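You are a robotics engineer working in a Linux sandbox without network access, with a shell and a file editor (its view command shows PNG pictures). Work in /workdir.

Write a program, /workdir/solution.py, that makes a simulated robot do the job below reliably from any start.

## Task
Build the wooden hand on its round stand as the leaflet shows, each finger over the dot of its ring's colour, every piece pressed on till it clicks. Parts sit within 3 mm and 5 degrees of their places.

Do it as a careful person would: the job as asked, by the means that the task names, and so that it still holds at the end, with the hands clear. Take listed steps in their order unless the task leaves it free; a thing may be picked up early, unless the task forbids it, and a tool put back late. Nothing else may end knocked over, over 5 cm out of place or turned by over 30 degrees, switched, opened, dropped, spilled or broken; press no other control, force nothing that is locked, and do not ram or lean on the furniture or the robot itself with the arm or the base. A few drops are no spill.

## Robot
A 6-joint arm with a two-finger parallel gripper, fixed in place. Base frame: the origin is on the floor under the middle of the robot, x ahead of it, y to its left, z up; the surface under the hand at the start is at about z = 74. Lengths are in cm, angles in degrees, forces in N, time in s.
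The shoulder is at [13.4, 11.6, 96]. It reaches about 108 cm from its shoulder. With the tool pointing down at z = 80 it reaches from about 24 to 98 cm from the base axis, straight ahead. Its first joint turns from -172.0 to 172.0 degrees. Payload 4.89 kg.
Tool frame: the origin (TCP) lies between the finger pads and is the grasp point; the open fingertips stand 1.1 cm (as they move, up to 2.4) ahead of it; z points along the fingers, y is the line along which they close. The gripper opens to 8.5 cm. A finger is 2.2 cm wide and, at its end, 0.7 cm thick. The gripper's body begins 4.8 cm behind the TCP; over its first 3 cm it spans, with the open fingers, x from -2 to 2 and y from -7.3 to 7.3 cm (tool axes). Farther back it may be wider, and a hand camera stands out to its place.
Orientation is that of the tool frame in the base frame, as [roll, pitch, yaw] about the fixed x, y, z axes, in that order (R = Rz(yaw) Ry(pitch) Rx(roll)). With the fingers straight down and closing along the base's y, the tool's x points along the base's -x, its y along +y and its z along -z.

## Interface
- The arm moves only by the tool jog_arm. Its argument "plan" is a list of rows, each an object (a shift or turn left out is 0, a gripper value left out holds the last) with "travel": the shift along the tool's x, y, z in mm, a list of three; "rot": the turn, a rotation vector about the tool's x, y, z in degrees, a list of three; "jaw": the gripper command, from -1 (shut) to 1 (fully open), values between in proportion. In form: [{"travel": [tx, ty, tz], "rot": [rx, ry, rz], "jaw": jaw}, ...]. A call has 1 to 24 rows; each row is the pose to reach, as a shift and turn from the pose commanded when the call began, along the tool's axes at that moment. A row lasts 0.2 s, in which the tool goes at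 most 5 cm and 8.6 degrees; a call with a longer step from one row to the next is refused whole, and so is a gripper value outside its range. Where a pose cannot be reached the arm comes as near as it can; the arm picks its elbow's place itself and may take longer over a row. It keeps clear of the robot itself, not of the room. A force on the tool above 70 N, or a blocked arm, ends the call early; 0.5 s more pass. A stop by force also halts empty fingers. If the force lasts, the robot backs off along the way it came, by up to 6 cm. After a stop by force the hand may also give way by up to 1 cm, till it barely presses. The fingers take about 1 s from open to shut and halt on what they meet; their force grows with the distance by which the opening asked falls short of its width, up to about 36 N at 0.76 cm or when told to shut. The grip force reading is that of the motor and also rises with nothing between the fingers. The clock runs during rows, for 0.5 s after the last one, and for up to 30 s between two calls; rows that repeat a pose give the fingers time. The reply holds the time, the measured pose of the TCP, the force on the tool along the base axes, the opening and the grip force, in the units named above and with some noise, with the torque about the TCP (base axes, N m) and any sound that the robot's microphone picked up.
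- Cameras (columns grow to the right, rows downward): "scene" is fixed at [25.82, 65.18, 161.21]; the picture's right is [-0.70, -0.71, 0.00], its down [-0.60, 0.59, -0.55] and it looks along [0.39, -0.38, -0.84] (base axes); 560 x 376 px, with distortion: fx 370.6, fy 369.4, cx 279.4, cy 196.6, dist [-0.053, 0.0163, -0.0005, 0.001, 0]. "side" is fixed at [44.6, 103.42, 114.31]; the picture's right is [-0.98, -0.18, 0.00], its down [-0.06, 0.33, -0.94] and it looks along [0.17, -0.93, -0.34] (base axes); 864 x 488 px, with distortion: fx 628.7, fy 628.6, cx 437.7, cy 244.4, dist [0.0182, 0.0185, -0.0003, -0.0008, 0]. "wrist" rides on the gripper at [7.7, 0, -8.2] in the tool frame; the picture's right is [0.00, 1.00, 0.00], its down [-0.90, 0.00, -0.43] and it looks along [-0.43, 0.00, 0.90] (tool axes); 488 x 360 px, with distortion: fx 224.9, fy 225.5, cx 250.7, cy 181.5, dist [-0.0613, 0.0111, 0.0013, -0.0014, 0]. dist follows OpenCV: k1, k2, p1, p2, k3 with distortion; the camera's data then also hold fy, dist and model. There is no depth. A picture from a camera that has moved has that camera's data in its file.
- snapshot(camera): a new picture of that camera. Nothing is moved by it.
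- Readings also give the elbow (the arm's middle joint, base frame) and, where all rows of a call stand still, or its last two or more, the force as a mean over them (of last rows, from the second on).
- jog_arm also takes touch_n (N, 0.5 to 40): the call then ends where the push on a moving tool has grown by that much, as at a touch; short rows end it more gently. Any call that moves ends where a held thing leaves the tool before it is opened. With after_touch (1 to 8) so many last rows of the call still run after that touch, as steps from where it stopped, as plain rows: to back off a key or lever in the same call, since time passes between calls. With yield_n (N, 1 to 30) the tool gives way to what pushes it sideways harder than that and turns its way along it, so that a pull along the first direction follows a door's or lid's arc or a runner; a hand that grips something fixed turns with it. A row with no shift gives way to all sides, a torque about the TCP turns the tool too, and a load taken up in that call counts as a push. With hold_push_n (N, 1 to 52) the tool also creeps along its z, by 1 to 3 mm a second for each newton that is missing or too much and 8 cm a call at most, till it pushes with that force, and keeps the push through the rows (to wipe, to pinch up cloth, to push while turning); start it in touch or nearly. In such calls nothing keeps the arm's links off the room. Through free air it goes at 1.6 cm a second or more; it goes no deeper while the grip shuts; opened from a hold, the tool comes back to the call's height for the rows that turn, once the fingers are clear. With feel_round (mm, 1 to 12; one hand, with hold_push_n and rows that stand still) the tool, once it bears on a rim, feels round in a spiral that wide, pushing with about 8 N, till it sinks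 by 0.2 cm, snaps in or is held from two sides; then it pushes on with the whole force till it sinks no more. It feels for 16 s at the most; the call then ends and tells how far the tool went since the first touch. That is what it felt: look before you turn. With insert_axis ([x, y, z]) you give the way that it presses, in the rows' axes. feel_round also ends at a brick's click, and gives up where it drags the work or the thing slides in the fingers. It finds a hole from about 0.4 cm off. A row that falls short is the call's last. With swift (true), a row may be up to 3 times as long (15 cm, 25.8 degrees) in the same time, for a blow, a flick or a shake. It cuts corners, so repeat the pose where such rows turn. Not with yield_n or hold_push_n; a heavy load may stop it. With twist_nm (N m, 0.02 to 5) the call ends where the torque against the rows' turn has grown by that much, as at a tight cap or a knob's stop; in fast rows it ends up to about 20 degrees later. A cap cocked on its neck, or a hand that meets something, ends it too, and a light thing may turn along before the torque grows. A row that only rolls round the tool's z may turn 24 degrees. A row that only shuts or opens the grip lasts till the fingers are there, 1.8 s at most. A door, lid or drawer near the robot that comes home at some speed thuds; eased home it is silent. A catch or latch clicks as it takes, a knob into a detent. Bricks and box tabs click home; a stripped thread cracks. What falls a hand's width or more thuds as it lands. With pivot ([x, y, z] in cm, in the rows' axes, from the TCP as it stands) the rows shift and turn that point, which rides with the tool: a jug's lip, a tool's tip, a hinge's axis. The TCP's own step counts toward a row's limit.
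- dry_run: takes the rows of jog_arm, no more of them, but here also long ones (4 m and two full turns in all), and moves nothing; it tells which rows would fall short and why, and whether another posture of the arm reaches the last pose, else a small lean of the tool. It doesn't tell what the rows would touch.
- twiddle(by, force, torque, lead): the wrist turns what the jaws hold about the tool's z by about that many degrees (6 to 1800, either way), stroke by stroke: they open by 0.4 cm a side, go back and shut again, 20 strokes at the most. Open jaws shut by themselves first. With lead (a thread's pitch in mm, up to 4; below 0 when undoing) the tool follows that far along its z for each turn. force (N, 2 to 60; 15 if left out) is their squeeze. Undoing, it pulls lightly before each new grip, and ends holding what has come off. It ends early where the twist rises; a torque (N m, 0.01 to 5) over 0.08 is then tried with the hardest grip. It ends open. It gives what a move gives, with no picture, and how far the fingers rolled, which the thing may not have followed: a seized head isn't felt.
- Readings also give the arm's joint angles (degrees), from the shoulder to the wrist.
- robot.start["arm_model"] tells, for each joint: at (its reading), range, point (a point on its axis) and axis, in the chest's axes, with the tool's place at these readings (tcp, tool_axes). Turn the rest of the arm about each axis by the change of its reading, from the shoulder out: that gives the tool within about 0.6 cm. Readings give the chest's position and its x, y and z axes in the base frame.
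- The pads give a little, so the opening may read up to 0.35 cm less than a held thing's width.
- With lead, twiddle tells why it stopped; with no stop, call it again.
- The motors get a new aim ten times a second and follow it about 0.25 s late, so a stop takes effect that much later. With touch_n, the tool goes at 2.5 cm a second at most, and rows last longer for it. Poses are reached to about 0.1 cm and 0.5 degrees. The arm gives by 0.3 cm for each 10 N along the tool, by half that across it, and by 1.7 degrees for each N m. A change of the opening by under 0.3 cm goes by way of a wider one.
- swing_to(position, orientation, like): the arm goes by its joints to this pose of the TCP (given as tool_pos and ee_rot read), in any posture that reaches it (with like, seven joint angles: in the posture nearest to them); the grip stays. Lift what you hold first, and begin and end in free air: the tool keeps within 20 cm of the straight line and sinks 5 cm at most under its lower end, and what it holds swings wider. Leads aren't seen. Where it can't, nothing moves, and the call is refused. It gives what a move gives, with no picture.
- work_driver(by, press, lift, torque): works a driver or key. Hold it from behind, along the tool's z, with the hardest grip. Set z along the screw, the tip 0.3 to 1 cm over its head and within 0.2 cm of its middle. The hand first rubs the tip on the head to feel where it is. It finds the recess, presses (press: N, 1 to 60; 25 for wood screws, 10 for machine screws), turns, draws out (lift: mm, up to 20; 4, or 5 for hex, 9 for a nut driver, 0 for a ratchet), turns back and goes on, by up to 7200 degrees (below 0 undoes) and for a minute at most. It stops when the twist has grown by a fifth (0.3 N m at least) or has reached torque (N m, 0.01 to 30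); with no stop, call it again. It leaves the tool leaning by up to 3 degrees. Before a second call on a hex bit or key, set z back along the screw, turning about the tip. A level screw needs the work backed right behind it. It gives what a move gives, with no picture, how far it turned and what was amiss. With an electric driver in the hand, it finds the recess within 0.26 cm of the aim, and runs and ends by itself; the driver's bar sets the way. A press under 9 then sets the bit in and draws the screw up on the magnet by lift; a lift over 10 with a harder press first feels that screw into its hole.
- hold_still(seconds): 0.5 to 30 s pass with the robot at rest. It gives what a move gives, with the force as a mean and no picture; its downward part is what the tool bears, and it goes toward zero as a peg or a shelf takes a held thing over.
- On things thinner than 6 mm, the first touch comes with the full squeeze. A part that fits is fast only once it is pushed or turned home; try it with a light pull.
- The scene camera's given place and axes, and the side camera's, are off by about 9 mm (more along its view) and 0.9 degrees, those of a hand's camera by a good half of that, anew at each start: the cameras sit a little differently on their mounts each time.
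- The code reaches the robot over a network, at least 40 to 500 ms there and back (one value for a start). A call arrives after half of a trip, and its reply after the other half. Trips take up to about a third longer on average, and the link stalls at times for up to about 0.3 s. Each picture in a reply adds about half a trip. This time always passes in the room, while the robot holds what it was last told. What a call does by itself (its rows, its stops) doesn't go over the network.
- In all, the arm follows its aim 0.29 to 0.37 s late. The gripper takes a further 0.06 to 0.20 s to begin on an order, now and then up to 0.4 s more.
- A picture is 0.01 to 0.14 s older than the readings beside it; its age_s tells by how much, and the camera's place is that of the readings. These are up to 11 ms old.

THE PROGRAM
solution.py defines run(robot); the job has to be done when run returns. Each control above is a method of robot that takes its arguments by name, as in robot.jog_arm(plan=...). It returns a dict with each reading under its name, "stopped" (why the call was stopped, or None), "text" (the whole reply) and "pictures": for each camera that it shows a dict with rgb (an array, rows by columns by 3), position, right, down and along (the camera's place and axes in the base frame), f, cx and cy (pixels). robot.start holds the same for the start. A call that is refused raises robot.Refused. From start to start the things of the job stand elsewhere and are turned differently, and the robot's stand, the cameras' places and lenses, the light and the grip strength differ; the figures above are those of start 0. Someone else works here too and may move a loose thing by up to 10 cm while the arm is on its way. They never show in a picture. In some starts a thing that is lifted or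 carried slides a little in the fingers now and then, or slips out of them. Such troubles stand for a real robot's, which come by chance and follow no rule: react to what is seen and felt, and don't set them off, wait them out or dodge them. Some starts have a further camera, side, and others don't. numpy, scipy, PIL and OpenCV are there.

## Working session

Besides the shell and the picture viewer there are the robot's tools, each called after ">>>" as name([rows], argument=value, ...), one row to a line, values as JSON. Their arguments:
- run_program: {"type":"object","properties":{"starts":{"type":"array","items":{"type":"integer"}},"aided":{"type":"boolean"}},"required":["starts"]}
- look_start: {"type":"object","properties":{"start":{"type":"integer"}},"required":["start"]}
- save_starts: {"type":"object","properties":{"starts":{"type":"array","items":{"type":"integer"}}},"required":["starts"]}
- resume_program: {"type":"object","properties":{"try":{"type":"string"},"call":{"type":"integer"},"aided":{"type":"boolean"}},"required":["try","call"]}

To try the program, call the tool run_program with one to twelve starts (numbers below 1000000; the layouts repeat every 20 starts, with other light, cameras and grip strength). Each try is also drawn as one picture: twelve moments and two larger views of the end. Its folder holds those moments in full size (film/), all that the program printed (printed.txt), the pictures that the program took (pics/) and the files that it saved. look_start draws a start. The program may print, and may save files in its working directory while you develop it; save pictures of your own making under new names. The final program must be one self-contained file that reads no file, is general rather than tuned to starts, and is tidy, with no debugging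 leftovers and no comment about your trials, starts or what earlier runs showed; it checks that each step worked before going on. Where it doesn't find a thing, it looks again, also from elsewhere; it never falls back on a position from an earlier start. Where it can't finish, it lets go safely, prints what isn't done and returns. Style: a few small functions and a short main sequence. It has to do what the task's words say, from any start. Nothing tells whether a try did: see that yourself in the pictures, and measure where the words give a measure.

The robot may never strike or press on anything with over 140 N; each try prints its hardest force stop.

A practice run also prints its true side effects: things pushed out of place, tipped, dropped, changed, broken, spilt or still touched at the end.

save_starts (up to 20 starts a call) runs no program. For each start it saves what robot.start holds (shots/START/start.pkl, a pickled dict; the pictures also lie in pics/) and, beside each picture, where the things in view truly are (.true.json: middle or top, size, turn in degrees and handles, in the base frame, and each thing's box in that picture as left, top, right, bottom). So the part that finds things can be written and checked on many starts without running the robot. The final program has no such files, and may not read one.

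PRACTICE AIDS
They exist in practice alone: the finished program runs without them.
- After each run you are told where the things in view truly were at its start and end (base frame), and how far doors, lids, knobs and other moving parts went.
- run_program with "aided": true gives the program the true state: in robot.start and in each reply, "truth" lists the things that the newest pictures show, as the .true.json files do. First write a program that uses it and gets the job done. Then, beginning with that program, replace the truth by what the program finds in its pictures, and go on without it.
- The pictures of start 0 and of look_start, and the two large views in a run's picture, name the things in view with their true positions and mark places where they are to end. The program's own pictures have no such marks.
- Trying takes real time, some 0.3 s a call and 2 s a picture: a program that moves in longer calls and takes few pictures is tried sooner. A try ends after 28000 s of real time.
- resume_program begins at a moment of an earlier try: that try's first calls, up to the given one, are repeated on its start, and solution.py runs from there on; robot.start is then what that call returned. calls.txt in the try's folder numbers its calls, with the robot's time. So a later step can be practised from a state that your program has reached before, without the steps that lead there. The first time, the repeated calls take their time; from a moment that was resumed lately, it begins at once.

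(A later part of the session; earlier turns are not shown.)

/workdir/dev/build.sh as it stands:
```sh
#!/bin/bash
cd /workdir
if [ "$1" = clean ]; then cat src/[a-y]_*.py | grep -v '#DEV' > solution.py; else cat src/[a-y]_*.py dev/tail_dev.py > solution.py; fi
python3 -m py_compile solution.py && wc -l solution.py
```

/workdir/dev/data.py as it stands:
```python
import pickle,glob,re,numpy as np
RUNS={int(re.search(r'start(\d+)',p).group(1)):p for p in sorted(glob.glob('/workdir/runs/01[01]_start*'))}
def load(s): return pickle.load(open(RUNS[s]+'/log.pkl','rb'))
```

```bash
cd /workdir; cat src/f_rig.py src/g_plan.py src/h_act.py dev/tail_dev.py
```

```text
# ---------------------------------------------------------------- getting about and looking

CEILING = 9.5  # no loose part stands higher than this over the table
CLOSE = [(18, 38), (21, 38), (25, 33), (22, 18), (28, 15), (34, 10)]  # camera distance, angle from the vertical
FAR = [(34, 33), (38, 30), (42, 20)]
OVERHEAD = [(52, 10), (48, 18), (44, 28), (44, 38)]


class Rig:
    """The arm with its camera, at work on a site. `part` is what it holds, `held` that part's pose in the tool."""

    def __init__(self, robot):
        self.robot, self.arm, self.fix = robot, Arm(robot), np.eye(4)
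        self.mount = inv(self.arm.pose) @ camera_pose(robot.start["pictures"]["wrist"])
        self.site, self.part, self.held = None, None, None

    def load(self):
        """The held part's points in the tool frame."""
        return apply(self.held, self.part.points[::5]) if self.part else NOTHING

    def room(self, headroom, pose, points):
        """The headroom of points on the tool and of the forearm; below zero if the pose is out of reach."""
        room = headroom(apply(pose, points))
        angles = self.arm.solve(pose) if room > 0 else None
        return -1 if angles is None else min(room, headroom(self.arm.underside(angles)))

    def travel(self, goal):
        """Rise, then go over everything on the table to the goal, or to the lowest safe place above it."""
        arm, headroom = self.arm, self.site.terrain(2, clutter=False, ceiling=CEILING)
        end = arm.solve(goal)
        if end is None:
            raise Trouble("a pose is out of reach")
        route = np.linspace(arm.angles, end, int(max(abs(end - arm.angles) / [2.2, 2.2, 3, 6, 6, 7])) + 2)
        poses = [arm.aim] + [arm.forward(angles)[0] for angles in route[1:-1]] + [goal]
        lifts = [max(0, 1 - headroom(np.vstack([apply(pose, gripper_points(round(arm.gap, 1))), arm.underside(angles),
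                                                apply(raised(pose, -1.2), self.load())])))
                 for pose, angles in zip(poses, route)]
        path = list(map(raised, poses, ndimage.maximum_filter1d(lifts, 3)))
        for leg in (path[:1], path[1:], [raised(goal, lifts[-1])]):
            if norm(step_between(arm.aim, leg[-1]) * [1, 1, 1, 20, 20, 20]) > 0.3 or len(leg) > 1:
                arm.move(leg)

    def snap(self):
        picture = self.robot.snapshot(camera="wrist")["pictures"]["wrist"]
        note('snap', picture, self.arm.pose, self.arm.gap, self.fix) #DEV
        gripper = gripper_fingers(self.arm.gap) + [box((-2.2, 2.2), (-7.3, 7.3), (-6, -4.8))]
        return View(picture, self.fix, placed(self.arm.pose, gripper))

    def viewpoint(self, target, azimuth, distance, slant):
        """The tool pose that shows the target a little above the picture's middle, clear of the fingers."""
        camera = frame(target, pitch=180 - slant, yaw=azimuth) @ frame((0, 0, -distance))
        lean = slant + distance / 5 - angle(self.mount[:3, 2], (0, 0, 1))
        return frame(camera[:3, 3], pitch=180 - lean, yaw=azimuth) @ frame(-self.mount[:3, 3])

    def look(self, target, ranges, count=3, spread=75):
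        """Pictures of a point from several sides, each from the first of the ranges that is free and in reach."""
        headroom, hand = self.site.terrain(2, clutter=False, ceiling=CEILING), self.site.terrain(0.5, clutter=False)
        points, poses = np.vstack([gripper_points(round(self.arm.gap, 1)), self.load()]), []
        for turn in range(-spread, spread + 1, 15):
            for distance, slant in ranges:
                pose = self.viewpoint(target, heading(target) + turn, distance, slant)
                sight = np.linspace(target, apply(pose, self.mount[:3, 3]), 40)
                if hand(sight[norm(sight - target, axis=1) > 7]) > 0 and self.room(headroom, pose, points) > 1:
                    poses.append(pose)
                    break
        if not poses:
            raise Trouble(f"there is no place to look at {np.round(target)} from")
        chosen = np.linspace(0, len(poses) - 1, count) if count > 1 else [len(poses) // 2]
        poses = [poses[round(k)] for k in chosen]
        if angle(poses[-1][:3, 1], self.arm.pose[:3, 1]) < angle(poses[0][:3, 1], self.arm.pose[:3, 1]):
            poses.reverse()
        views = []
        for pose in poses:
            self.travel(pose)
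            views.append(self.snap())
        return views


def find_site(rig):
    """Find the board, first by the fixed camera and then from above."""
    fixed = View(rig.robot.snapshot(camera="scene")["pictures"]["scene"], np.eye(4))
    guesses = [find_board([fixed], TABLE_HEIGHT)[0]] + [frame((65, y, TABLE_HEIGHT)) for y in (0, 40, -40)]
    for guess in guesses:
        for _ in range(2):
            if guess is None or not 45 < norm(guess[:2, 3]) < 100:
                break
            rig.site = Site(frame(guess[:3, 3]))
            views = rig.look(guess[:3, 3] - [6, 0, 0], OVERHEAD, 1, 15)
            guess, whole = find_board(views, TABLE_HEIGHT)
            if whole:
                rig.site = Site(guess)
                return
    raise Trouble("the board is nowhere to be seen")


def calibrate(rig):
    """Fit the stand's place and the hand camera's mounting error together, from pictures all round the stand."""
    site = rig.site
    for _ in range(3):
        views = rig.look(site.hand[:3, 3], OVERHEAD, 1, 15)
        site.hand = find_stand(site, views)
        middle = site.hand[:3, 3]
        views += rig.look(middle, [(19, 30), (22, 30), (26, 20)], 3, 120)
        views += rig.look(middle, [(22, 5), (26, 10)], 2, 45) + rig.look(middle, [(22, 48), (26, 45), (30, 35)], 1)
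        rig.fix[:] = np.eye(4)
        hand, _ = fit(STAND.wood, site.hand, views, [2, 2, 1, 0.01, 0.01, 0.01] + [0.7] * 6, (16, 12, 8, 6, 4, 3, 2, 2, 2))
        worst = min(fit(STAND.wood, hand, [view], [0.01], (2,))[1] for view in views)
        note('calibrated', worst, hand, rig.fix) #DEV
        if worst > 0.45:
            site.hand, site.board[2, 3] = hand, hand[2, 3] - STAND_HEIGHT - BOARD_THICK
            return
    raise Trouble("the stand is not clearly seen")


def fit_hand(site, hand, views, give, reaches=(6, 4, 3, 2, 2, 2)):
    """The hand's pose near a guess: by the stand's rim until the palm is on, then by the parts themselves."""
    if PALM not in site.built:
        views = [view.apart_from(None, placed(hand, site.hand_pieces(site.built))) for view in views]
        return fit(STAND.wood, hand, views, [give, give, 0.02, 0.01, 0.01, 0.01], reaches)
    views = [view.apart_from(hand) for view in views]
    return fit(site.hand_pieces(site.built), hand, views, [give, give, 0.02, 0.01, 0.01, 10 * give], reaches)


def survey(rig, wide=False):
    """Look the table over and bring the site up to date."""
    site = rig.site
    views = rig.look(apply(site.board, [-6, 0, 0]), OVERHEAD, 1, 15)
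    for spot in [(-20, -36), (-5, -32), (-25, 0), (-5, 32), (-20, 36)] if wide else [(-7, -16), (-7, 16)]:
        views += rig.look(apply(site.board, [*spot, 1.5]), FAR, 3, 90)
    board, whole = find_board(views, site.board[2, 3])
    site.board = board if whole else site.board
    moved = find_stand(site, views)
    tries = [site.hand] + [moved @ frame(yaw=yaw) for yaw in (range(0, 360, 20) if PALM in site.built else [0])]
    site.hand, match = max((fit_hand(site, hand, views, 1) for hand in tries), key=lambda found: found[1])
    note('surveyed hand', match, site.hand) #DEV
    site.loose, site.clutter = recognise(site, views, apply(site.board, [-12, 0, 0]), (32, 56 if wide else 48), 0.35)


def locate(rig, part):
    """The part's exact pose from close by; the table is searched again whenever it is not where it was."""
    site, surveys = rig.site, 0
    for _ in range(6):
        if part not in site.loose:
            if surveys == 3:
                break
            survey(rig, wide=surveys > 0)
            surveys += 1
            continue
        middle = apply(site.loose[part], part.middle)
        found, _ = recognise(site, rig.look(middle, CLOSE), middle, (14, 14), 0.5)
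        del site.loose[part]
        site.loose.update(found)
        if part in found and norm(apply(found[part], part.middle) - middle) < 3:
            return found[part]
    raise Trouble(f"the {part.name} is nowhere to be seen")


# ---------------------------------------------------------------- choosing a grasp

@dataclass
class Grasp:
    """A way to take a part: its pose (a round part's is turned to suit), the tool's, and the pose in the tool."""
    hold: Hold
    tilt: float
    pose: np.ndarray
    tool: np.ndarray
    held: np.ndarray
    opening: float = OPEN


def backed_off(tool):
    return tool @ frame((0, 0, -3))


def gripped(held, hold):
    """A part's pose in the tool once the pads have centred it and laid it flat between them."""
    contact = apply(held, hold.contact) * [1, 0, 1]
    held = nudged(held, [0, 0, 0, *np.cross(held[:3, :3] @ frame(yaw=hold.yaw)[:3, 1], (0, 1, 0))])
    return nudged(held, [*(contact - apply(held, hold.contact)), 0, 0, 0])


def grasps(part, pose):
    """Every grasp that comes from above with the pads about level; the deepest and straightest come first."""
    level = heading(pose[2, :2])
    poses = [pose @ frame(yaw=level + spin) for spin in range(0, 360, 15)] if part.round else [pose]
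    ranked = []
    for hold, roll in product(part.holds, (0, 10, -10)):
        for (i, tilt), (j, depth) in product(enumerate(hold.tilts), enumerate(hold.depths)):
            offset = frame(hold.contact, roll, 180 - tilt, hold.yaw) @ frame((0, 0, -depth))
            held = gripped(inv(offset), hold)
            for turned in poses:
                tool = turned @ offset
                if tool[2, 2] < -0.4 and abs(tool[2, 1]) < 0.35:
                    twist = abs((heading(tool[:3, 1]) - heading(tool[:3, 3]) + 90) % 360 - 180)
                    cost = i + j + part.holds.index(hold) + abs(roll) + 10 * abs(tool[2, 1]) + twist / 100
                    ranked.append((cost, Grasp(hold, tilt, turned, tool, held)))
    return [grasp for _, grasp in sorted(ranked, key=lambda entry: entry[0])]


def can_work_at(rig, headroom, tool, gaps):
    """Whether the gripper fits at a pose and on its way there, and the arm can lift from it."""
    gripper = np.vstack([gripper_points(round(gap, 1)) for gap in gaps])
    return (all(rig.room(headroom, pose, gripper) > 0.12 for pose in (tool, backed_off(tool)))
            and rig.arm.solve(raised(tool, 12)) is not None)


def seat_for(rig, part, held, gaps):
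    """The part's seat, turned if the part is round, such that the gripper can bring it there."""
    site = rig.site
    loose, hand = site.terrain(0.5, part, hand=False, clutter=False), site.terrain(0, part, clutter=False)
    for spin in (90, 45, 135, 0, 180, -45, -135) if part is WRIST else (0, 180) if part.round else (0,):
        seat = site.seat(part) @ frame(yaw=spin)
        tool = site.hand @ seat @ inv(held)
        if can_work_at(rig, loose, tool, gaps) and rig.room(hand, tool, body_points()) > 0:
            return seat
    return None


def spot_for(rig, part, held, gaps, rests):
    """A free place on the table before the board where the part can be put down in one of these attitudes."""
    site = rig.site
    headroom, crowd = site.terrain(1.5, part), site.terrain(6, part)
    near = site.loose.get(part, rig.arm.pose)[:3, 3]
    spots = apply(site.board, box((-21, -26), range(-30, 31, 6), [0]))
    for spot in sorted(spots, key=lambda point: norm(point - near))[:]:
        for rest in rests if crowd(spot[None]) > -1.5 else ():
            pose = frame(spot, yaw=heading(spot)) @ rest
            pose = nudged(pose, [*(spot - apply(pose, part.middle))[:2], spot[2] - apply(pose, part.points)[:, 2].min(), 0, 0, 0])
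            if can_work_at(rig, headroom, pose @ inv(held), gaps):
                return pose
    return None


def standing_attitudes(held):
    """Upright, turned so that the tool points away from the robot, or as nearly so as may be."""
    facing = heading(inv(held)[:3, 1]) - 90
    return [frame(yaw=turn - facing) for turn in (0, 40, -40, 80, -80, 120, -120)]


def lying_attitudes(pose):
    """Lying as now, but with the top end towards the robot."""
    level = pose.copy()
    level[:3, 3] = 0
    return [frame(yaw=180 + turn - heading(pose[:3, 2])) @ level for turn in (0, 30, -30, 60, -60)]


def choose(rig, part, pose):
    """A grasp and where it takes the part: to its seat if one can, else upright to a free spot, else lying."""
    site = rig.site
    on_seat = norm(pose[:3, 3] - (site.hand @ site.seat(part))[:3, 3]) < 1.6
    options = [grasp for grasp in grasps(part, pose)
               if all(norm(step_between(grasp.tool, tool) * [1, 1, 1, 1.5, 1.5, 1.5]) > 0.6 for tool in site.blocked)]
    for aim, (play, margin) in product(("seat", "upright", "lying"), ((2.0, 1.0), (1.4, 0.5), (0.9, 0.25))):
        headroom, hopeless = site.terrain(margin, part, hand=not on_seat, clutter=margin > 0.3), set()
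        for grasp in options:
            grasp.opening = min(OPEN, grasp.hold.width + play)
            gaps, key = (grasp.opening, grasp.hold.width), id(grasp.held)
            if key in hopeless or aim == "seat" and grasp.tilt not in grasp.hold.seating_tilts:
                continue
            if can_work_at(rig, headroom, grasp.tool, gaps):
                if aim == "seat":
                    target = seat_for(rig, part, grasp.held, gaps)
                else:
                    attitudes = standing_attitudes(grasp.held) if aim == "upright" else lying_attitudes(grasp.pose)
                    target = spot_for(rig, part, grasp.held, gaps, attitudes)
                if target is not None:
                    note('chose', part.name, aim, grasp.hold.contact, grasp.hold.yaw, grasp.tilt, margin, grasp.tool) #DEV
                    return grasp, target, aim == "seat"
                hopeless.add(key)
    raise Trouble(f"the gripper does not fit round the {part.name}")


# ---------------------------------------------------------------- handling the parts

def see_held(rig, give):
    """Bring the held part's pose in the tool up to date; it may have slid down between the pads."""
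    view, pose = rig.snap().apart_from(rig.site.hand), rig.arm.pose @ rig.held
    spread = [give, give, 0.5, 20 * give, 20 * give, 20 * give]
    fits = [fit(rig.part.wood, raised(pose, -slide), [view], spread, (4, 3, 2, 2, 2)) for slide in np.arange(0, 3, 0.4)]
    found, match = max(fits, key=lambda entry: entry[1])
    note('in hand', match, step_between(pose, found), found) #DEV
    if match > 0.4:
        rig.held = inv(rig.arm.pose) @ found


def pick(rig, part, grasp):
    arm, site = rig.arm, rig.site
    arm.grip(grasp.opening)
    rig.travel(backed_off(grasp.tool))
    match = fit(part.wood, grasp.pose, [rig.snap().apart_from(site.hand)], [0.1], (3, 2))[1]
    note('hover', match) #DEV
    if match < 0.2:
        raise Trouble(f"the {part.name} is no longer where it was")
    if arm.follow([backed_off(grasp.tool), grasp.tool], touch_n=3):
        short = norm(arm.pose[:3, 3] - grasp.tool[:3, 3])
        arm.move([raised(arm.aim, 0.2)])
        if short > 0.3:
            site.blocked.append(grasp.tool)
            raise Trouble(f"the gripper touched something {short:.1f} cm short of the {part.name}")
    arm.grip(0)
    note('gripped', arm.gap, arm.force, step_between(grasp.tool, arm.pose)) #DEV
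    if abs(arm.gap - grasp.hold.width) > 0.45:
        gap = arm.gap
        arm.grip(grasp.opening)
        raise Trouble(f"the fingers shut to {gap:.1f} cm on the {part.name}")
    rig.part, rig.held = part, gripped(inv(arm.pose) @ grasp.pose, grasp.hold)
    del site.loose[part]
    rig.travel(arm.aim)
    see_held(rig, 0.05)


def let_go(rig, opening):
    rig.arm.grip(opening)
    rig.part = None
    rig.arm.move([backed_off(rig.arm.aim)], touch_n=4)


def put_down(rig, spot, opening):
    arm, part = rig.arm, rig.part
    rig.travel(spot @ inv(rig.held))
    see_held(rig, 0.25)
    tool = spot @ inv(rig.held)
    arm.move([raised(tool, arm.aim[2, 3] - tool[2, 3])])
    if not arm.follow([raised(tool, 0.6)], touch_n=2):
        arm.follow([raised(tool, -1)], stride=0.08, touch_n=1.5)
    note('put down', arm.force, step_between(tool, arm.pose)) #DEV
    let_go(rig, opening)
    rig.site.loose[part] = spot


def track_hand(rig):
    """With a part held over it, check that the hand is where it was; if not, look for it."""
    site = rig.site
    held = placed(rig.arm.pose @ rig.held, rig.part.wood + rig.part.trim)
    hand, match = fit_hand(site, site.hand, [rig.snap().apart_from(None, held)], 0.02, (3, 2, 2))
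    note('track', match, step_between(site.hand, hand)) #DEV
    if match < 0.25:
        raise Trouble("the hand is no longer where it was")


def press_on(rig, seat, opening):
    """Lower the held part onto its pin, feeling round for the hole if need be, until it clicks."""
    arm, site, part = rig.arm, rig.site, rig.part
    rig.travel(site.hand @ seat @ inv(rig.held))
    track_hand(rig)
    tool = site.hand @ seat @ inv(rig.held)
    down = (tool[:3, :3].T @ [0, 0, -1]).tolist()
    arm.heard = ""
    if not arm.follow([raised(tool, 2.8)], touch_n=2.5):
        note('above', step_between(tool, arm.pose)) #DEV
        arm.settle(raised(tool, 2.8))
        note('settled', step_between(tool, arm.pose)) #DEV
        arm.follow([raised(arm.aim, -3.2)], stride=0.25, touch_n=2.5)
    note('touched', arm.heard, arm.force, step_between(tool, arm.pose)) #DEV
    if arm.pose[2, 3] - tool[2, 3] > 4.2:
        raise Trouble(f"the {part.name} met something well above its pin")
    for push, spiral in ((12, 3), (18, 5)):
        if "snap" not in arm.heard and arm.gap > 0.8:
            stopped = arm.jog([{}] * 10, hold_push_n=push, insert_axis=down, feel_round=spiral)
            note('felt', arm.heard, arm.force, step_between(tool, arm.pose), str(stopped)[:150]) #DEV
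    if "snap" not in arm.heard:
        raise Trouble(f"the {part.name} did not click")
    site.built.append(part)
    let_go(rig, opening)


def inspect(rig, part):
    """Look at the part just pressed on; it counts as loose again if it is clearly off its place."""
    site, seat = rig.site, rig.site.seat(part)
    views = rig.look(apply(site.hand @ seat, part.middle), CLOSE)
    site.hand, hand_match = fit_hand(site, site.hand, views, 0.5)
    others = placed(site.hand, site.hand_pieces(site.built[:-1]))
    pose, match = fit(part.wood, site.hand @ seat, [view.apart_from(site.hand, others) for view in views], [0.3] * 3 + [4] * 3)
    off = step_between(site.hand @ seat, pose)
    note('inspected', part.name, hand_match, match, off, site.hand) #DEV
    if part is PALM:
        site.pins, doubt = read_dots(views, pose)
        note('dots', str(site.pins), doubt) #DEV


def recover(rig):
    """After a trouble: put down what is still held, open the hand and lift it clear."""
    arm = rig.arm
    if rig.part and arm.gap > 0.8:
        rig.travel(arm.aim)
        see_held(rig, 0.25)
        gaps = (min(OPEN, arm.gap + 2), arm.gap)
        spot = spot_for(rig, rig.part, rig.held, gaps, standing_attitudes(rig.held))
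        if spot is not None:
            put_down(rig, spot, gaps[0])
        survey(rig)
    elif rig.part:
        rig.part = None
        rig.travel(arm.aim)
        arm.read(rig.robot.hold_still(seconds=4))
    rig.travel(arm.aim)
    arm.grip(OPEN)


def build_in(rig, part):
    """Get one part onto its pin, standing it up first if need be and starting over after any trouble."""
    for _ in range(9):
        try:
            grasp, target, final = choose(rig, part, locate(rig, part))
            pick(rig, part, grasp)
            if final:
                press_on(rig, target, grasp.opening)
            else:
                put_down(rig, target, grasp.opening)
            rig.travel(rig.arm.aim)
            rig.arm.grip(OPEN)
            if final:
                inspect(rig, part)
                return
        except Trouble as trouble:
            print(f"{part.name}: {trouble}")
            recover(rig)
    raise Trouble(f"the {part.name} could not be put on")


def run(robot):
    rig = Rig(robot)
    note('rig', rig) #DEV
    try:
        find_site(rig)
        calibrate(rig)
        for part in LEAFLET_ORDER:
            build_in(rig, part)
            print(f"{part.name}: clicked on")
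    except Trouble as trouble:
        print(f"Stopped: {trouble}")
    rig.travel(rig.viewpoint(rig.site.hand[:3, 3] - [10, 0, 0], 0, 45, 25))


import pickle, time as _time, traceback
_LOG=[]; _ST={}
def _fmt(a):
    if isinstance(a,np.ndarray):
        if a.shape==(4,4): return str(np.r_[a[:3,3].round(2),Rotation.from_matrix(a[:3,:3]).as_euler('xyz',degrees=True).round(1)].tolist()).replace(' ','')
        if a.shape==(6,): return str(np.r_[a[:3].round(2),np.degrees(a[3:]).round(1)].tolist()).replace(' ','')
        return str(a.round(1).tolist()).replace(' ','')
    return f'{a:.2f}' if isinstance(a,(float,np.floating)) else str(a)
def note(tag,*a):
    if tag=='rig': _ST['rig']=a[0]; return
    if 'f' not in _ST: return
    if tag=='snap':
        r=_ST['rig']; s=r.site
        _LOG.append(dict(pic=a[0],pose=a[1],gap=a[2],fix=a[3].copy(),call=_ST['n'],hand=s.hand.copy(),board=s.board.copy(),built=[p.name for p in s.built],pins=dict(s.pins),loose={p.name:v for p,v in s.loose.items()},part=r.part and r.part.name,held=r.held,truth=dict(_ST['truth']))); return
    _ST['f'].write(f"[{_ST['n']} p{len(_LOG)} t{_ST['t']:.0f}] {tag} "+' '.join(map(_fmt,a))+'\n'); _ST['f'].flush()
class _Spy:
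    def __init__(s,r): s._r=r; s.start=r.start; s.Refused=r.Refused
    def __getattr__(s,n):
        def call(**k):
            rep=getattr(s._r,n)(**k); _ST['n']+=1; _ST['t']=rep.get('clock',_ST['t'])
            for t in rep.get('truth') or []:
                _ST['truth'][t['name']]=t
            h=[l for l in rep['text'].splitlines() if 'heard' in l]
            if h or (rep.get('stopped') and 'touch' not in rep['stopped']): note('   >',n,h,str(rep.get('stopped'))[:140],str(rep.get('tool_pos')),str(rep.get('finger_gap')))
            return rep
        return call
_run=run; _print=print
def print(*a):
    note('PRINT',*a)
    if 'clicked on' not in str(a[0]): _print(*[str(x)[:160] for x in a])
def run(robot):
    _ST.update(f=open('notes.txt','w'),n=0,t=0,truth={}); t0=_time.process_time()
    try: _run(_Spy(robot))
    except Exception: note('CRASH',traceback.format_exc()); _print('CRASH',traceback.format_exc()[-300:])
    _print('built',len(_ST['rig'].site.built),'cpu',round(_time.process_time()-t0))
    pickle.dump(dict(log=_LOG,start={k:v for k,v in robot.start.items() if k!='pictures'}),open('log.pkl','wb'))
```

```bash
cd /workdir; dev/build.sh; cat dev/off.py; cat dev/mont.py; cat dev/t_rec.py; df -h . | tail -1; du -sh runs
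```

```text
1074 solution.py
import sys,os,time,importlib,glob; sys.path.insert(0,'/workdir/dev'); os.chdir('/workdir')
from data import *; from mont import mont
src=''.join(open(f).read() for f in sorted(glob.glob('src/[a-y]_*.py')))
open('/tmp/core.py','w').write(src+open('dev/tail_dev.py').read()); sys.path.insert(0,'/tmp')
from core import *
def mkview(e,fix): return View(e['pic'],fix,[apply(e['pose'],p) for p in gripper_fingers(e['gap'])+[box((-2.4, 2.4), (-7.6, 7.6), (-6, -4.7))]])
def views(d,tag,fix): return [mkview(e,fix) for e in d['log'] if e['tag']==tag and e['cam']=='wrist']
NAMES={'wooden wrist':WRIST,'wooden palm':PALM,'wooden thumb':THUMB,**{f.name:f for f in FINGERS}}
def true_pose(t):
    p=NAMES[t['name']]; T=frame([*t['centre'][:2],t['foot_top_z'][0]],yaw=t['yaw'])
    return T@frame([{PALM:1.1,THUMB:.43}.get(p,0),0,0])
def draw(v,pieces,scale=3,pad=14,size=None):
    P,uv,n,_=v.outline(pieces,2); c=v.project(np.vstack(pieces))
    lo=np.maximum(c.min(0)-pad,0).astype(int); hi=np.maximum((c.max(0)+pad).astype(int),lo+5)
    im=np.pad(v.rgb,((0,200),(0,200),(0,0)))[lo[1]:hi[1],lo[0]:hi[0],::-1].clip(0,255).astype(np.uint8)
    if im.size==0: return np.zeros((5,5,3),np.uint8)
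    if size: scale=size/max(im.shape[:2])
    im=cv2.resize(im,None,fx=scale,fy=scale,interpolation=cv2.INTER_CUBIC)
    for p in (uv-lo+0.5)*scale-0.5: cv2.circle(im,(int(round(p[0])),int(round(p[1]))),1,(255,0,255),-1)
    return im
def calib(d):
    fix=np.eye(4); vs=views(d,'stand',fix); S=frame(d['S'])
    S,m=fit(STAND.wood,S,vs,[2,2,1,.01,.01,.01,.7,.7,.7,.7,.7,.7],(16,12,8,6,4,3,2,2,2))
    return fix,S,m
import core
class _Out:
    def write(s,t): sys.stdout.write(t)
    def flush(s): pass
def verbose(on=True):
    if on: core._ST.update(f=_Out(),n=0,t=0,truth={})
    else: core._ST.pop('f',None)
print=core._print
import sys,cv2,numpy as np
def mont(files,out,cols=2,scale=1.5,crop=None):
    ims=[]
    for f in files:
        im=cv2.imread(f) if isinstance(f,str) else f
        if crop: im=im[crop[1]:crop[3],crop[0]:crop[2]]
        ims.append(cv2.resize(im,None,fx=scale,fy=scale,interpolation=cv2.INTER_CUBIC))
    h=max(i.shape[0] for i in ims); w=max(i.shape[1] for i in ims)
    ims=[cv2.copyMakeBorder(i,0,h-i.shape[0],0,w-i.shape[1],cv2.BORDER_CONSTANT) for i in ims]
    while len(ims)%cols: ims.append(np.zeros_like(ims[0]))
    cv2.imwrite(out,np.vstack([np.hstack(ims[i:i+cols]) for i in range(0,len(ims),cols)]))
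if __name__=='__main__':
    out,cols,scale=sys.argv[1],int(sys.argv[2]),float(sys.argv[3]); rest=sys.argv[4:]
    crop=None
    if ',' in rest[0]: crop=[int(x) for x in rest[0].split(',')]; rest=rest[1:]
    mont(rest,out,cols,scale,crop)
from off import *
import core
C=pickle.load(open('/tmp/cal.pkl','rb'))
for s in ([int(a) for a in sys.argv[1:]] or RUNS):
    d=load(s); fix,S=C[s]; Bt=np.array(d['truth']['wooden hand drawing board']['centre']); t=time.time()
    sc=View(d['log'][0]['pic'],np.eye(4)); out=f'{s}:'
    for vs in ([sc],views(d,'over',np.eye(4)),views(d,'over',fix)+views(d,'survey',fix)):
        B,ok=find_board(vs,74); out+=f' {(B[:2,3]-Bt[:2]).round(1)} {heading(B[:3,0]):.1f} {ok}'
    site=Site(B); site.hand=find_stand(site,views(d,'over',np.eye(4))); out+=f' stand {(site.hand[:2,3]-S[:2,3]).round(1)}'
    site.hand[:3,3]=S[:3,3]; site.board[2,3]=S[2,3]-2.6; core.DEBUG.clear()
    found,cl=recognise(site,vs,apply(B,[-10,0,0]),(30,48)); out+=f' clutter {len(cl)} t{time.time()-t:.0f}\n    '
    for n,p in NAMES.items():
        if p not in found: out+=f' **{p.name[:5]} MISSING**'; continue
        e=step_between(true_pose(d['truth'][n]),found[p]); e[:3]-=S[:3,3]-[*d['truth']['round hand stand']['centre'][:2],76.6]
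        a=angle(found[p][:3,2],[0,0,1]) if p.round else np.degrees(norm(e[3:]))
        out+=f' {p.name[:5]} {norm(e[:3]):.2f}/{a:.0f}/{dict(core.DEBUG)[p]:.2f}'
    print(out)
/dev/vda        252G  2.5G   79G   3% /
1005M	runs
```

>>> run_program(starts=[2,3], aided=true)

```text
start 2: the program ran to its end; ended at 558 s after 251 calls; force stops 0; side effects: none; picture: runs/012_start2/film.png
truly, at the start (base frame, cm): wooden wrist middle [79.4, 35.6, 77.7], turned -73.0 degrees; wooden palm middle [51.0, 25.5, 78.1], turned 68.0 degrees; black-ringed finger middle [61.5, 51.5, 78.5], turned -90.0 degrees; green-ringed finger middle [61.5, 22.5, 78.2], turned -90.0 degrees; red-ringed finger middle [68.0, 15.5, 78.1], turned -90.0 degrees; blue-ringed finger middle [70.7, 47.8, 77.4], turned -126.0 degrees; wooden thumb middle [73.6, 35.0, 77.4], turned 176.0 degrees; round hand stand middle [65.0, 36.5, 76.3], turned -90.0 degrees; wooden hand drawing board middle [70.0, 36.5, 74.9], turned -90.0 degrees
truly, at the end (base frame, cm): wooden wrist middle [65.0, 36.5, 79.6], turned -98.0 degrees; wooden palm middle [65.0, 37.7, 85.4], turned -90.0 degrees; black-ringed finger middle [65.0, 37.5, 92.3], turned 135.0 degrees; green-ringed finger middle [65.0, 35.6, 92.0], turned 159.0 degrees; red-ringed finger middle [65.0, 39.4, 91.8], turned 166.0 degrees; blue-ringed finger middle [65.0, 33.7, 91.2], turned 132.0 degrees; wooden thumb middle [65.0, 42.1, 86.4], turned -91.0 degrees; round hand stand middle [65.0, 36.5, 76.3], turned -90.0 degrees; wooden hand drawing board middle [70.0, 36.5, 74.9], turned -90.0 degrees
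built 7 cpu 54

start 3: the program ran to its end; ended at 570 s after 257 calls; force stops 0; side effects: none; picture: runs/012_start3/film.png
truly, at the start (base frame, cm): wooden wrist middle [60.0, 24.9, 76.9], turned -24.0 degrees; wooden palm middle [60.6, -3.6, 78.1], turned 0.0 degrees; black-ringed finger middle [71.5, 26.5, 78.5], turned -90.0 degrees; green-ringed finger middle [71.5, -2.5, 78.2], turned -90.0 degrees; red-ringed finger middle [78.0, -9.5, 78.1], turned -90.0 degrees; blue-ringed finger middle [68.7, 41.9, 77.4], turned -103.0 degrees; wooden thumb middle [59.0, 12.7, 76.6], turned 29.0 degrees
truly, at the end (base frame, cm): wooden wrist middle [75.0, 11.5, 79.6], turned -115.0 degrees; wooden palm middle [75.0, 12.7, 85.4], turned -90.0 degrees; black-ringed finger middle [75.0, 12.5, 92.3], turned 156.0 degrees; green-ringed finger middle [75.0, 10.6, 92.0], turned -178.0 degrees; red-ringed finger middle [75.0, 14.4, 91.8], turned -179.0 degrees; blue-ringed finger middle [75.0, 8.7, 91.2], turned 138.0 degrees; wooden thumb middle [75.1, 17.1, 86.4], turned -92.0 degrees; round hand stand middle [75.0, 11.5, 76.3], turned -90.0 degrees; wooden hand drawing board middle [80.0, 11.5, 74.9], turned -90.0 degrees
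built 7 cpu 52
```

```bash
cd /workdir; cat runs/012_start2/notes.txt | cut -c1-200
```

```text
[17 p8 t37] calibrated 0.87 [65.04,36.52,76.65,0.0,-0.0,-90.0] [0.39,-0.07,0.05,-0.6,0.1,-0.1]
[31 p15 t71] surveyed hand 0.93 [65.03,36.53,76.64,0.0,-0.0,-90.0]
[31 p15 t71] seen black-ringed finger 0.93 [61.47,51.56,74.82,0.3,0.3,2.1]
[31 p15 t71] seen blue-ringed finger 0.93 [70.68,47.93,74.84,1.3,0.3,-2.9]
[31 p15 t71] seen red-ringed finger 0.89 [68.02,15.62,74.74,0.6,0.4,-1.5]
[31 p15 t71] seen wrist 0.86 [79.42,35.67,74.81,0.2,0.3,-0.5]
[31 p15 t71] seen palm 0.85 [51.46,26.56,74.02,0.3,0.3,67.6]
[31 p15 t71] seen thumb 0.82 [73.17,35.02,74.88,1.2,1.3,170.1]
[31 p15 t71] seen green-ringed finger 0.50 [61.58,22.55,74.83,-0.0,-0.5,-1.3]
[37 p18 t99] seen red-ringed finger 0.93 [68.09,15.64,74.81,-1.1,0.3,-3.0]
[37 p18 t99] seen wrist 0.92 [79.44,35.64,74.83,0.4,0.3,-0.2]
[37 p18 t99] seen blue-ringed finger 0.91 [70.74,47.78,74.85,0.4,0.0,-2.4]
[37 p18 t99] seen thumb 0.83 [73.15,35.04,74.84,-1.0,-0.2,179.8]
[37 p18 t99] chose wrist seat (0, 0, 1.8) 0 0 1.00 [79.46,35.62,77.63,179.6,-0.1,-155.9]
[40 p19 t110] hover 0.98
[42 p19 t118] gripped 4.42 [0.9,-0.3,1.0] [-0.18,0.12,-0.02,-0.1,-0.2,0.1]
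[44 p20 t120] in hand 0.81 [0.0,-0.01,-0.04,0.1,0.3,0.0] [79.38,35.85,85.74,0.5,0.3,24.2]
[47 p21 t125] track 0.94 [0.0,-0.0,-0.0,-0.0,-0.0,0.0]
[48 p21 t129] above [-0.03,-0.02,3.0,0.1,0.1,0.0]
[48 p21 t129] settled [-0.03,-0.02,3.0,0.1,0.1,0.0]
[49 p21 t132]    > jog_arm [] stopped in row 10: the force on the tool changed by as much as was asked; the commanded pose now lies on the row's line, as far along as the [64.98, 36.49, 80.46] 4.42
[49 p21 t132] touched  [0.1,-0.1,-0.8] [0.08,-0.05,1.0,0.1,0.2,0.0]
[50 p21 t134]    > jog_arm ['heard: snap'] stopped in row 9: it sank and bears again, or is held from two sides; the commanded pose is now the measured one [64.94, 36.5, 79.44] 4.42
[50 p21 t134] felt heard: snap [0.0,-0.1,1.4] [0.04,-0.04,-0.02,0.3,-0.1,0.1] stopped in row 9: it sank and bears again, or is held from two sides; the commanded pose is now the measured one
[60 p24 t152] inspected wrist 0.94 0.68 [-0.01,-0.02,0.04,0.0,0.4,0.1] [65.05,36.51,76.65,0.0,-0.0,-90.0]
[60 p24 t152] PRINT wrist: clicked on
[66 p27 t164] seen green-ringed finger 0.94 [61.54,22.56,74.77,-0.0,0.0,-1.2]
[66 p27 t164] seen red-ringed finger 0.93 [68.04,15.6,74.8,-0.1,-0.7,-2.4]
[66 p27 t164] seen palm 0.86 [51.49,26.61,73.99,0.3,0.1,67.6]
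[66 p27 t164] seen blue-ringed finger 0.86 [70.71,47.96,74.85,0.7,-0.0,-0.9]
[66 p27 t164] seen thumb 0.76 [73.19,35.16,74.77,-1.6,0.7,178.5]
[66 p27 t164] seen black-ringed finger 0.62 [61.43,51.49,74.75,1.9,-0.2,2.0]
[66 p27 t164] chose palm seat (0, 0, 4.6) 0 0 1.00 [51.52,26.61,79.39,179.7,-0.1,-112.4]
[69 p28 t175] hover 0.86
[71 p28 t180] gripped 2.41 [-0.8,0.4,0.0] [-0.01,-0.04,0.05,0.1,0.2,0.0]
[73 p29 t182] in hand 0.95 [0.01,-0.03,0.13,0.1,0.0,0.2] [51.59,26.78,85.64,0.6,-0.1,67.9]
[76 p30 t190] track 0.91 [0.0,0.0,-0.0,0.0,0.0,0.0]
[77 p30 t192] above [-0.05,-0.0,2.91,0.2,-0.1,0.1]
[81 p30 t198] settled [-0.03,0.01,2.8,0.2,-0.1,0.1]
[82 p30 t201]    > jog_arm [] stopped in row 9: the force on the tool changed by as much as was asked; the commanded pose now lies on the row's line, as far along as the  [65.07, 36.45, 87.74] 2.41
[82 p30 t201] touched  [0.0,-0.3,-0.7] [-0.01,-0.07,1.07,0.1,0.0,0.1]
[83 p30 t203]    > jog_arm ['heard: snap'] stopped in row 9: it sank and bears again, or is held from two sides; the commanded pose is now the measured one [65.01, 36.47, 86.75] 2.41
[83 p30 t203] felt heard: snap [-1.1,-0.3,0.9] [-0.07,-0.05,0.08,0.1,-0.2,0.1] stopped in row 9: it sank and bears again, or is held from two sides; the commanded pose is now the measured one
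[93 p33 t221] inspected palm 0.75 0.79 [0.0,0.01,-0.03,0.1,0.1,-0.0] [65.05,36.53,76.63,0.0,-0.0,-90.3]
[93 p33 t221] dots {'red': -2.85, 'black': -0.95, 'green': 0.95, 'blue': 2.85} 0.79
[93 p33 t221] PRINT palm: clicked on
[99 p36 t231] seen black-ringed finger 0.95 [61.52,51.49,74.83,0.0,0.2,3.3]
[99 p36 t231] seen blue-ringed finger 0.90 [70.74,47.83,74.82,0.1,-0.0,-1.7]
[99 p36 t231] seen thumb 0.77 [73.25,34.94,74.74,-1.5,0.2,-178.8]
[99 p36 t231] seen green-ringed finger 0.62 [61.55,22.55,74.8,-0.1,0.3,-1.0]
[99 p36 t231] chose black-ringed finger seat (0, 0, 3) 0 0 1.00 [61.53,51.49,79.13,179.8,-0.2,-135.2]
[102 p37 t240] hover 0.93
[104 p37 t246] gripped 1.53 [-0.5,-0.4,0.1] [0.08,-0.01,0.01,0.1,0.1,-0.1]
[106 p38 t248] in hand 0.61 [0.02,0.0,-0.04,0.2,0.3,-0.0] [61.44,51.32,85.6,0.7,0.2,44.7]
[108 p39 t253] track 0.85 [-0.0,0.0,0.0,-0.0,-0.0,0.0]
[109 p39 t255] above [-0.03,0.03,2.9,0.1,-0.2,0.2]
[110 p39 t257] settled [-0.01,0.02,2.8,0.0,0.3,-0.3]
[111 p39 t260]    > jog_arm ['heard: snap'] stopped in row 13: the force on the tool changed by as much as was asked; the commanded pose now lies on the row's line, as far along as the [65.05, 37.41, 
[111 p39 t260] touched heard: snap [0.2,0.0,-2.1] [-0.05,-0.05,-0.06,0.0,0.2,-0.4]
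[121 p42 t278] inspected black-ringed finger 0.83 0.94 [0.04,0.0,0.02,0.1,-0.4,0.0] [65.06,36.53,76.64,0.0,0.0,-90.5]
[121 p42 t278] PRINT black-ringed finger: clicked on
[127 p45 t290] seen green-ringed finger 0.93 [61.53,22.53,74.84,0.0,0.1,1.6]
[127 p45 t290] seen red-ringed finger 0.93 [68.03,15.55,74.83,-0.0,0.2,-1.5]
[127 p45 t290] seen blue-ringed finger 0.89 [70.7,47.87,74.82,1.3,-0.3,-1.1]
[127 p45 t290] seen thumb 0.79 [73.11,35.08,74.84,-2.5,1.4,-178.8]
[127 p45 t290] chose green-ringed finger seat (0, 0, 3) 0 0 1.00 [61.54,22.52,79.14,179.9,-0.0,-158.1]
[130 p46 t297] hover 0.94
[132 p46 t303] gripped 1.54 [0.5,-0.2,0.2] [0.04,-0.03,-0.04,-0.1,-0.1,0.1]
[134 p47 t305] in hand 0.69 [0.02,-0.01,-0.07,0.7,0.3,-0.0] [61.59,22.49,85.83,0.6,0.1,22.0]
[136 p48 t310] track 0.83 [-0.01,-0.0,0.0,0.0,-0.0,0.0]
[137 p48 t315] above [-0.03,0.04,2.85,0.3,0.2,-0.0]
[140 p48 t319] settled [0.01,0.04,2.84,0.3,0.2,-0.0]
[141 p48 t322]    > jog_arm [] stopped in row 11: the force on the tool changed by as much as was asked; the commanded pose now lies on the row's line, as far along as the [65.11, 35.49, 93.69] 1.54
[141 p48 t322] touched  [0.6,-0.2,-0.8] [-0.01,-0.07,0.82,0.3,0.2,-0.0]
[142 p48 t324]    > jog_arm ['heard: snap'] stopped in row 9: it sank and bears again, or is held from two sides; the commanded pose is now the measured one [65.04, 35.48, 92.79] 1.54
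[142 p48 t324] felt heard: snap [0.2,0.5,1.3] [-0.08,-0.08,-0.08,0.3,0.1,-0.4] stopped in row 9: it sank and bears again, or is held from two sides; the commanded pose is now the measured one
[152 p51 t342] inspected green-ringed finger 0.82 0.92 [-0.03,-0.05,0.01,-0.3,0.3,0.1] [65.06,36.52,76.64,0.0,0.0,-90.3]
[152 p51 t342] PRINT green-ringed finger: clicked on
[158 p54 t353] seen red-ringed finger 0.90 [68.03,15.55,74.81,0.2,0.2,-3.2]
[158 p54 t353] seen blue-ringed finger 0.88 [70.67,47.91,74.8,1.6,0.4,-1.0]
[158 p54 t353] seen thumb 0.80 [73.21,35.22,74.77,-2.1,0.5,-179.5]
[158 p54 t353] chose red-ringed finger seat (0, 0, 3) 0 0 1.00 [68.05,15.54,79.11,179.8,-0.2,-172.9]
[162 p55 t362] hover 0.96
[164 p55 t368] gripped 1.56 [-0.7,-0.3,0.4] [-0.03,-0.03,-0.02,0.1,0.1,0.0]
[166 p56 t370] in hand 0.68 [0.01,-0.0,-0.08,-0.2,-0.1,-0.0] [68.14,15.55,85.64,0.1,0.1,7.1]
[168 p57 t376] track 0.87 [-0.0,0.0,0.0,-0.0,-0.0,0.0]
[169 p57 t380] above [-0.06,-0.19,2.78,0.0,0.1,0.1]
[171 p57 t383] settled [-0.01,0.03,2.76,0.0,0.1,-0.4]
[172 p57 t386]    > jog_arm [] stopped in row 10: the force on the tool changed by as much as was asked; the commanded pose now lies on the row's line, as far along as the [65.15, 39.57, 93.77] 1.51
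[172 p57 t386] touched  [-0.4,-1.0,0.0] [0.09,0.17,0.87,0.0,0.1,-0.4]
[173 p57 t391]    > jog_arm ['heard: snap'] stopped in row 10: it sank and bears again, or is held from two sides; the commanded pose is now the measured one [64.96, 39.45, 92.64] 1.51
[173 p57 t391] felt heard: snap [-0.3,-0.7,0.3] [-0.1,0.05,-0.26,-0.4,-0.6,-0.3] stopped in row 10: it sank and bears again, or is held from two sides; the commanded pose is now the measured one
[183 p60 t410] inspected red-ringed finger 0.84 0.97 [0.01,0.04,0.0,0.4,-0.1,-0.0] [65.04,36.51,76.64,-0.0,0.0,-90.5]
[183 p60 t410] PRINT red-ringed finger: clicked on
[190 p63 t423] seen blue-ringed finger 0.94 [70.73,47.83,74.84,0.4,-0.0,-0.3]
[190 p63 t423] seen thumb 0.81 [73.22,34.85,74.77,3.1,1.0,171.5]
[190 p63 t423] chose blue-ringed finger seat (0, 0, 3) 0 0 1.00 [70.72,47.8,79.14,179.6,0.1,-168.3]
[194 p64 t431] hover 0.85
[196 p64 t437] gripped 1.54 [0.0,0.3,0.8] [-0.13,-0.05,0.1,-0.0,-0.0,0.0]
[198 p65 t439] in hand 0.70 [0.01,-0.01,-0.06,0.5,0.1,0.0] [71.0,47.72,85.58,0.8,-0.1,11.7]
[201 p66 t445] track 0.85 [-0.0,0.0,0.0,0.0,-0.0,0.0]
[202 p66 t449] above [-0.13,0.07,2.83,0.0,-0.2,-0.1]
[203 p66 t450] settled [0.0,-0.01,2.73,0.0,-0.2,-0.1]
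[204 p66 t453]    > jog_arm [] stopped in row 10: the force on the tool changed by as much as was asked; the commanded pose now lies on the row's line, as far along as the [65.07, 33.74, 93.78] 1.54
[204 p66 t453] touched  [-1.1,0.4,-1.0] [0.0,-0.07,0.77,0.0,-0.1,-0.1]
[205 p66 t456]    > jog_arm ['heard: snap'] stopped in row 10: it sank and bears again, or is held from two sides; the commanded pose is now the measured one [65.07, 33.73, 92.95] 1.54
[205 p66 t456] felt heard: snap [-0.4,0.1,0.8] [0.0,-0.08,-0.06,-0.1,0.1,-0.1] stopped in row 10: it sank and bears again, or is held from two sides; the commanded pose is now the measured one
[215 p69 t474] inspected blue-ringed finger 0.81 0.90 [-0.02,-0.0,0.01,-0.0,0.4,0.0] [65.04,36.51,76.65,-0.0,0.0,-90.2]
[215 p69 t474] PRINT blue-ringed finger: clicked on
[221 p72 t485] seen thumb 0.82 [73.22,34.95,74.84,1.5,0.8,172.6]
[221 p72 t485] chose thumb seat (-0.5, 0, 2.3) 0 20 1.00 [74.12,34.93,78.37,178.4,19.2,-8.0]
[225 p73 t497] hover 0.88
[227 p73 t503] gripped 1.80 [0.8,-1.4,0.5] [0.01,0.26,0.04,0.2,0.0,-0.2]
[229 p74 t505] in hand 0.25 [0.0,-0.01,0.06,0.4,-0.1,-0.1] [73.26,35.02,85.66,0.9,0.9,172.3]
[232 p75 t516] track 0.80 [0.0,-0.0,0.0,0.0,0.0,0.0]
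[233 p75 t522] above [-0.15,-0.06,2.87,-0.1,0.1,0.3]
[237 p75 t528] settled [0.07,0.02,2.79,-0.1,0.2,-0.2]
[238 p75 t531]    > jog_arm [] stopped in row 10: the force on the tool changed by as much as was asked; the commanded pose now lies on the row's line, as far along as the [65.1, 42.62, 88.11] 1.8
[238 p75 t531] touched  [-1.0,-0.6,-1.2] [0.04,0.09,0.9,-0.1,0.2,-0.2]
[239 p75 t533]    > jog_arm ['heard: snap'] stopped in row 8: it sank and bears again, or is held from two sides; the commanded pose is now the measured one [65.06, 42.6, 87.29] 1.8
[239 p75 t533] felt heard: snap [-0.8,-1.2,1.1] [-0.0,0.07,0.08,-0.3,-0.1,-0.2] stopped in row 8: it sank and bears again, or is held from two sides; the commanded pose is now the measured one
[250 p78 t552] inspected thumb 0.80 0.92 [-0.03,0.02,0.08,0.3,0.5,-0.4] [65.09,36.53,76.63,-0.0,0.0,-90.2]
[250 p78 t552] PRINT thumb: clicked on
```

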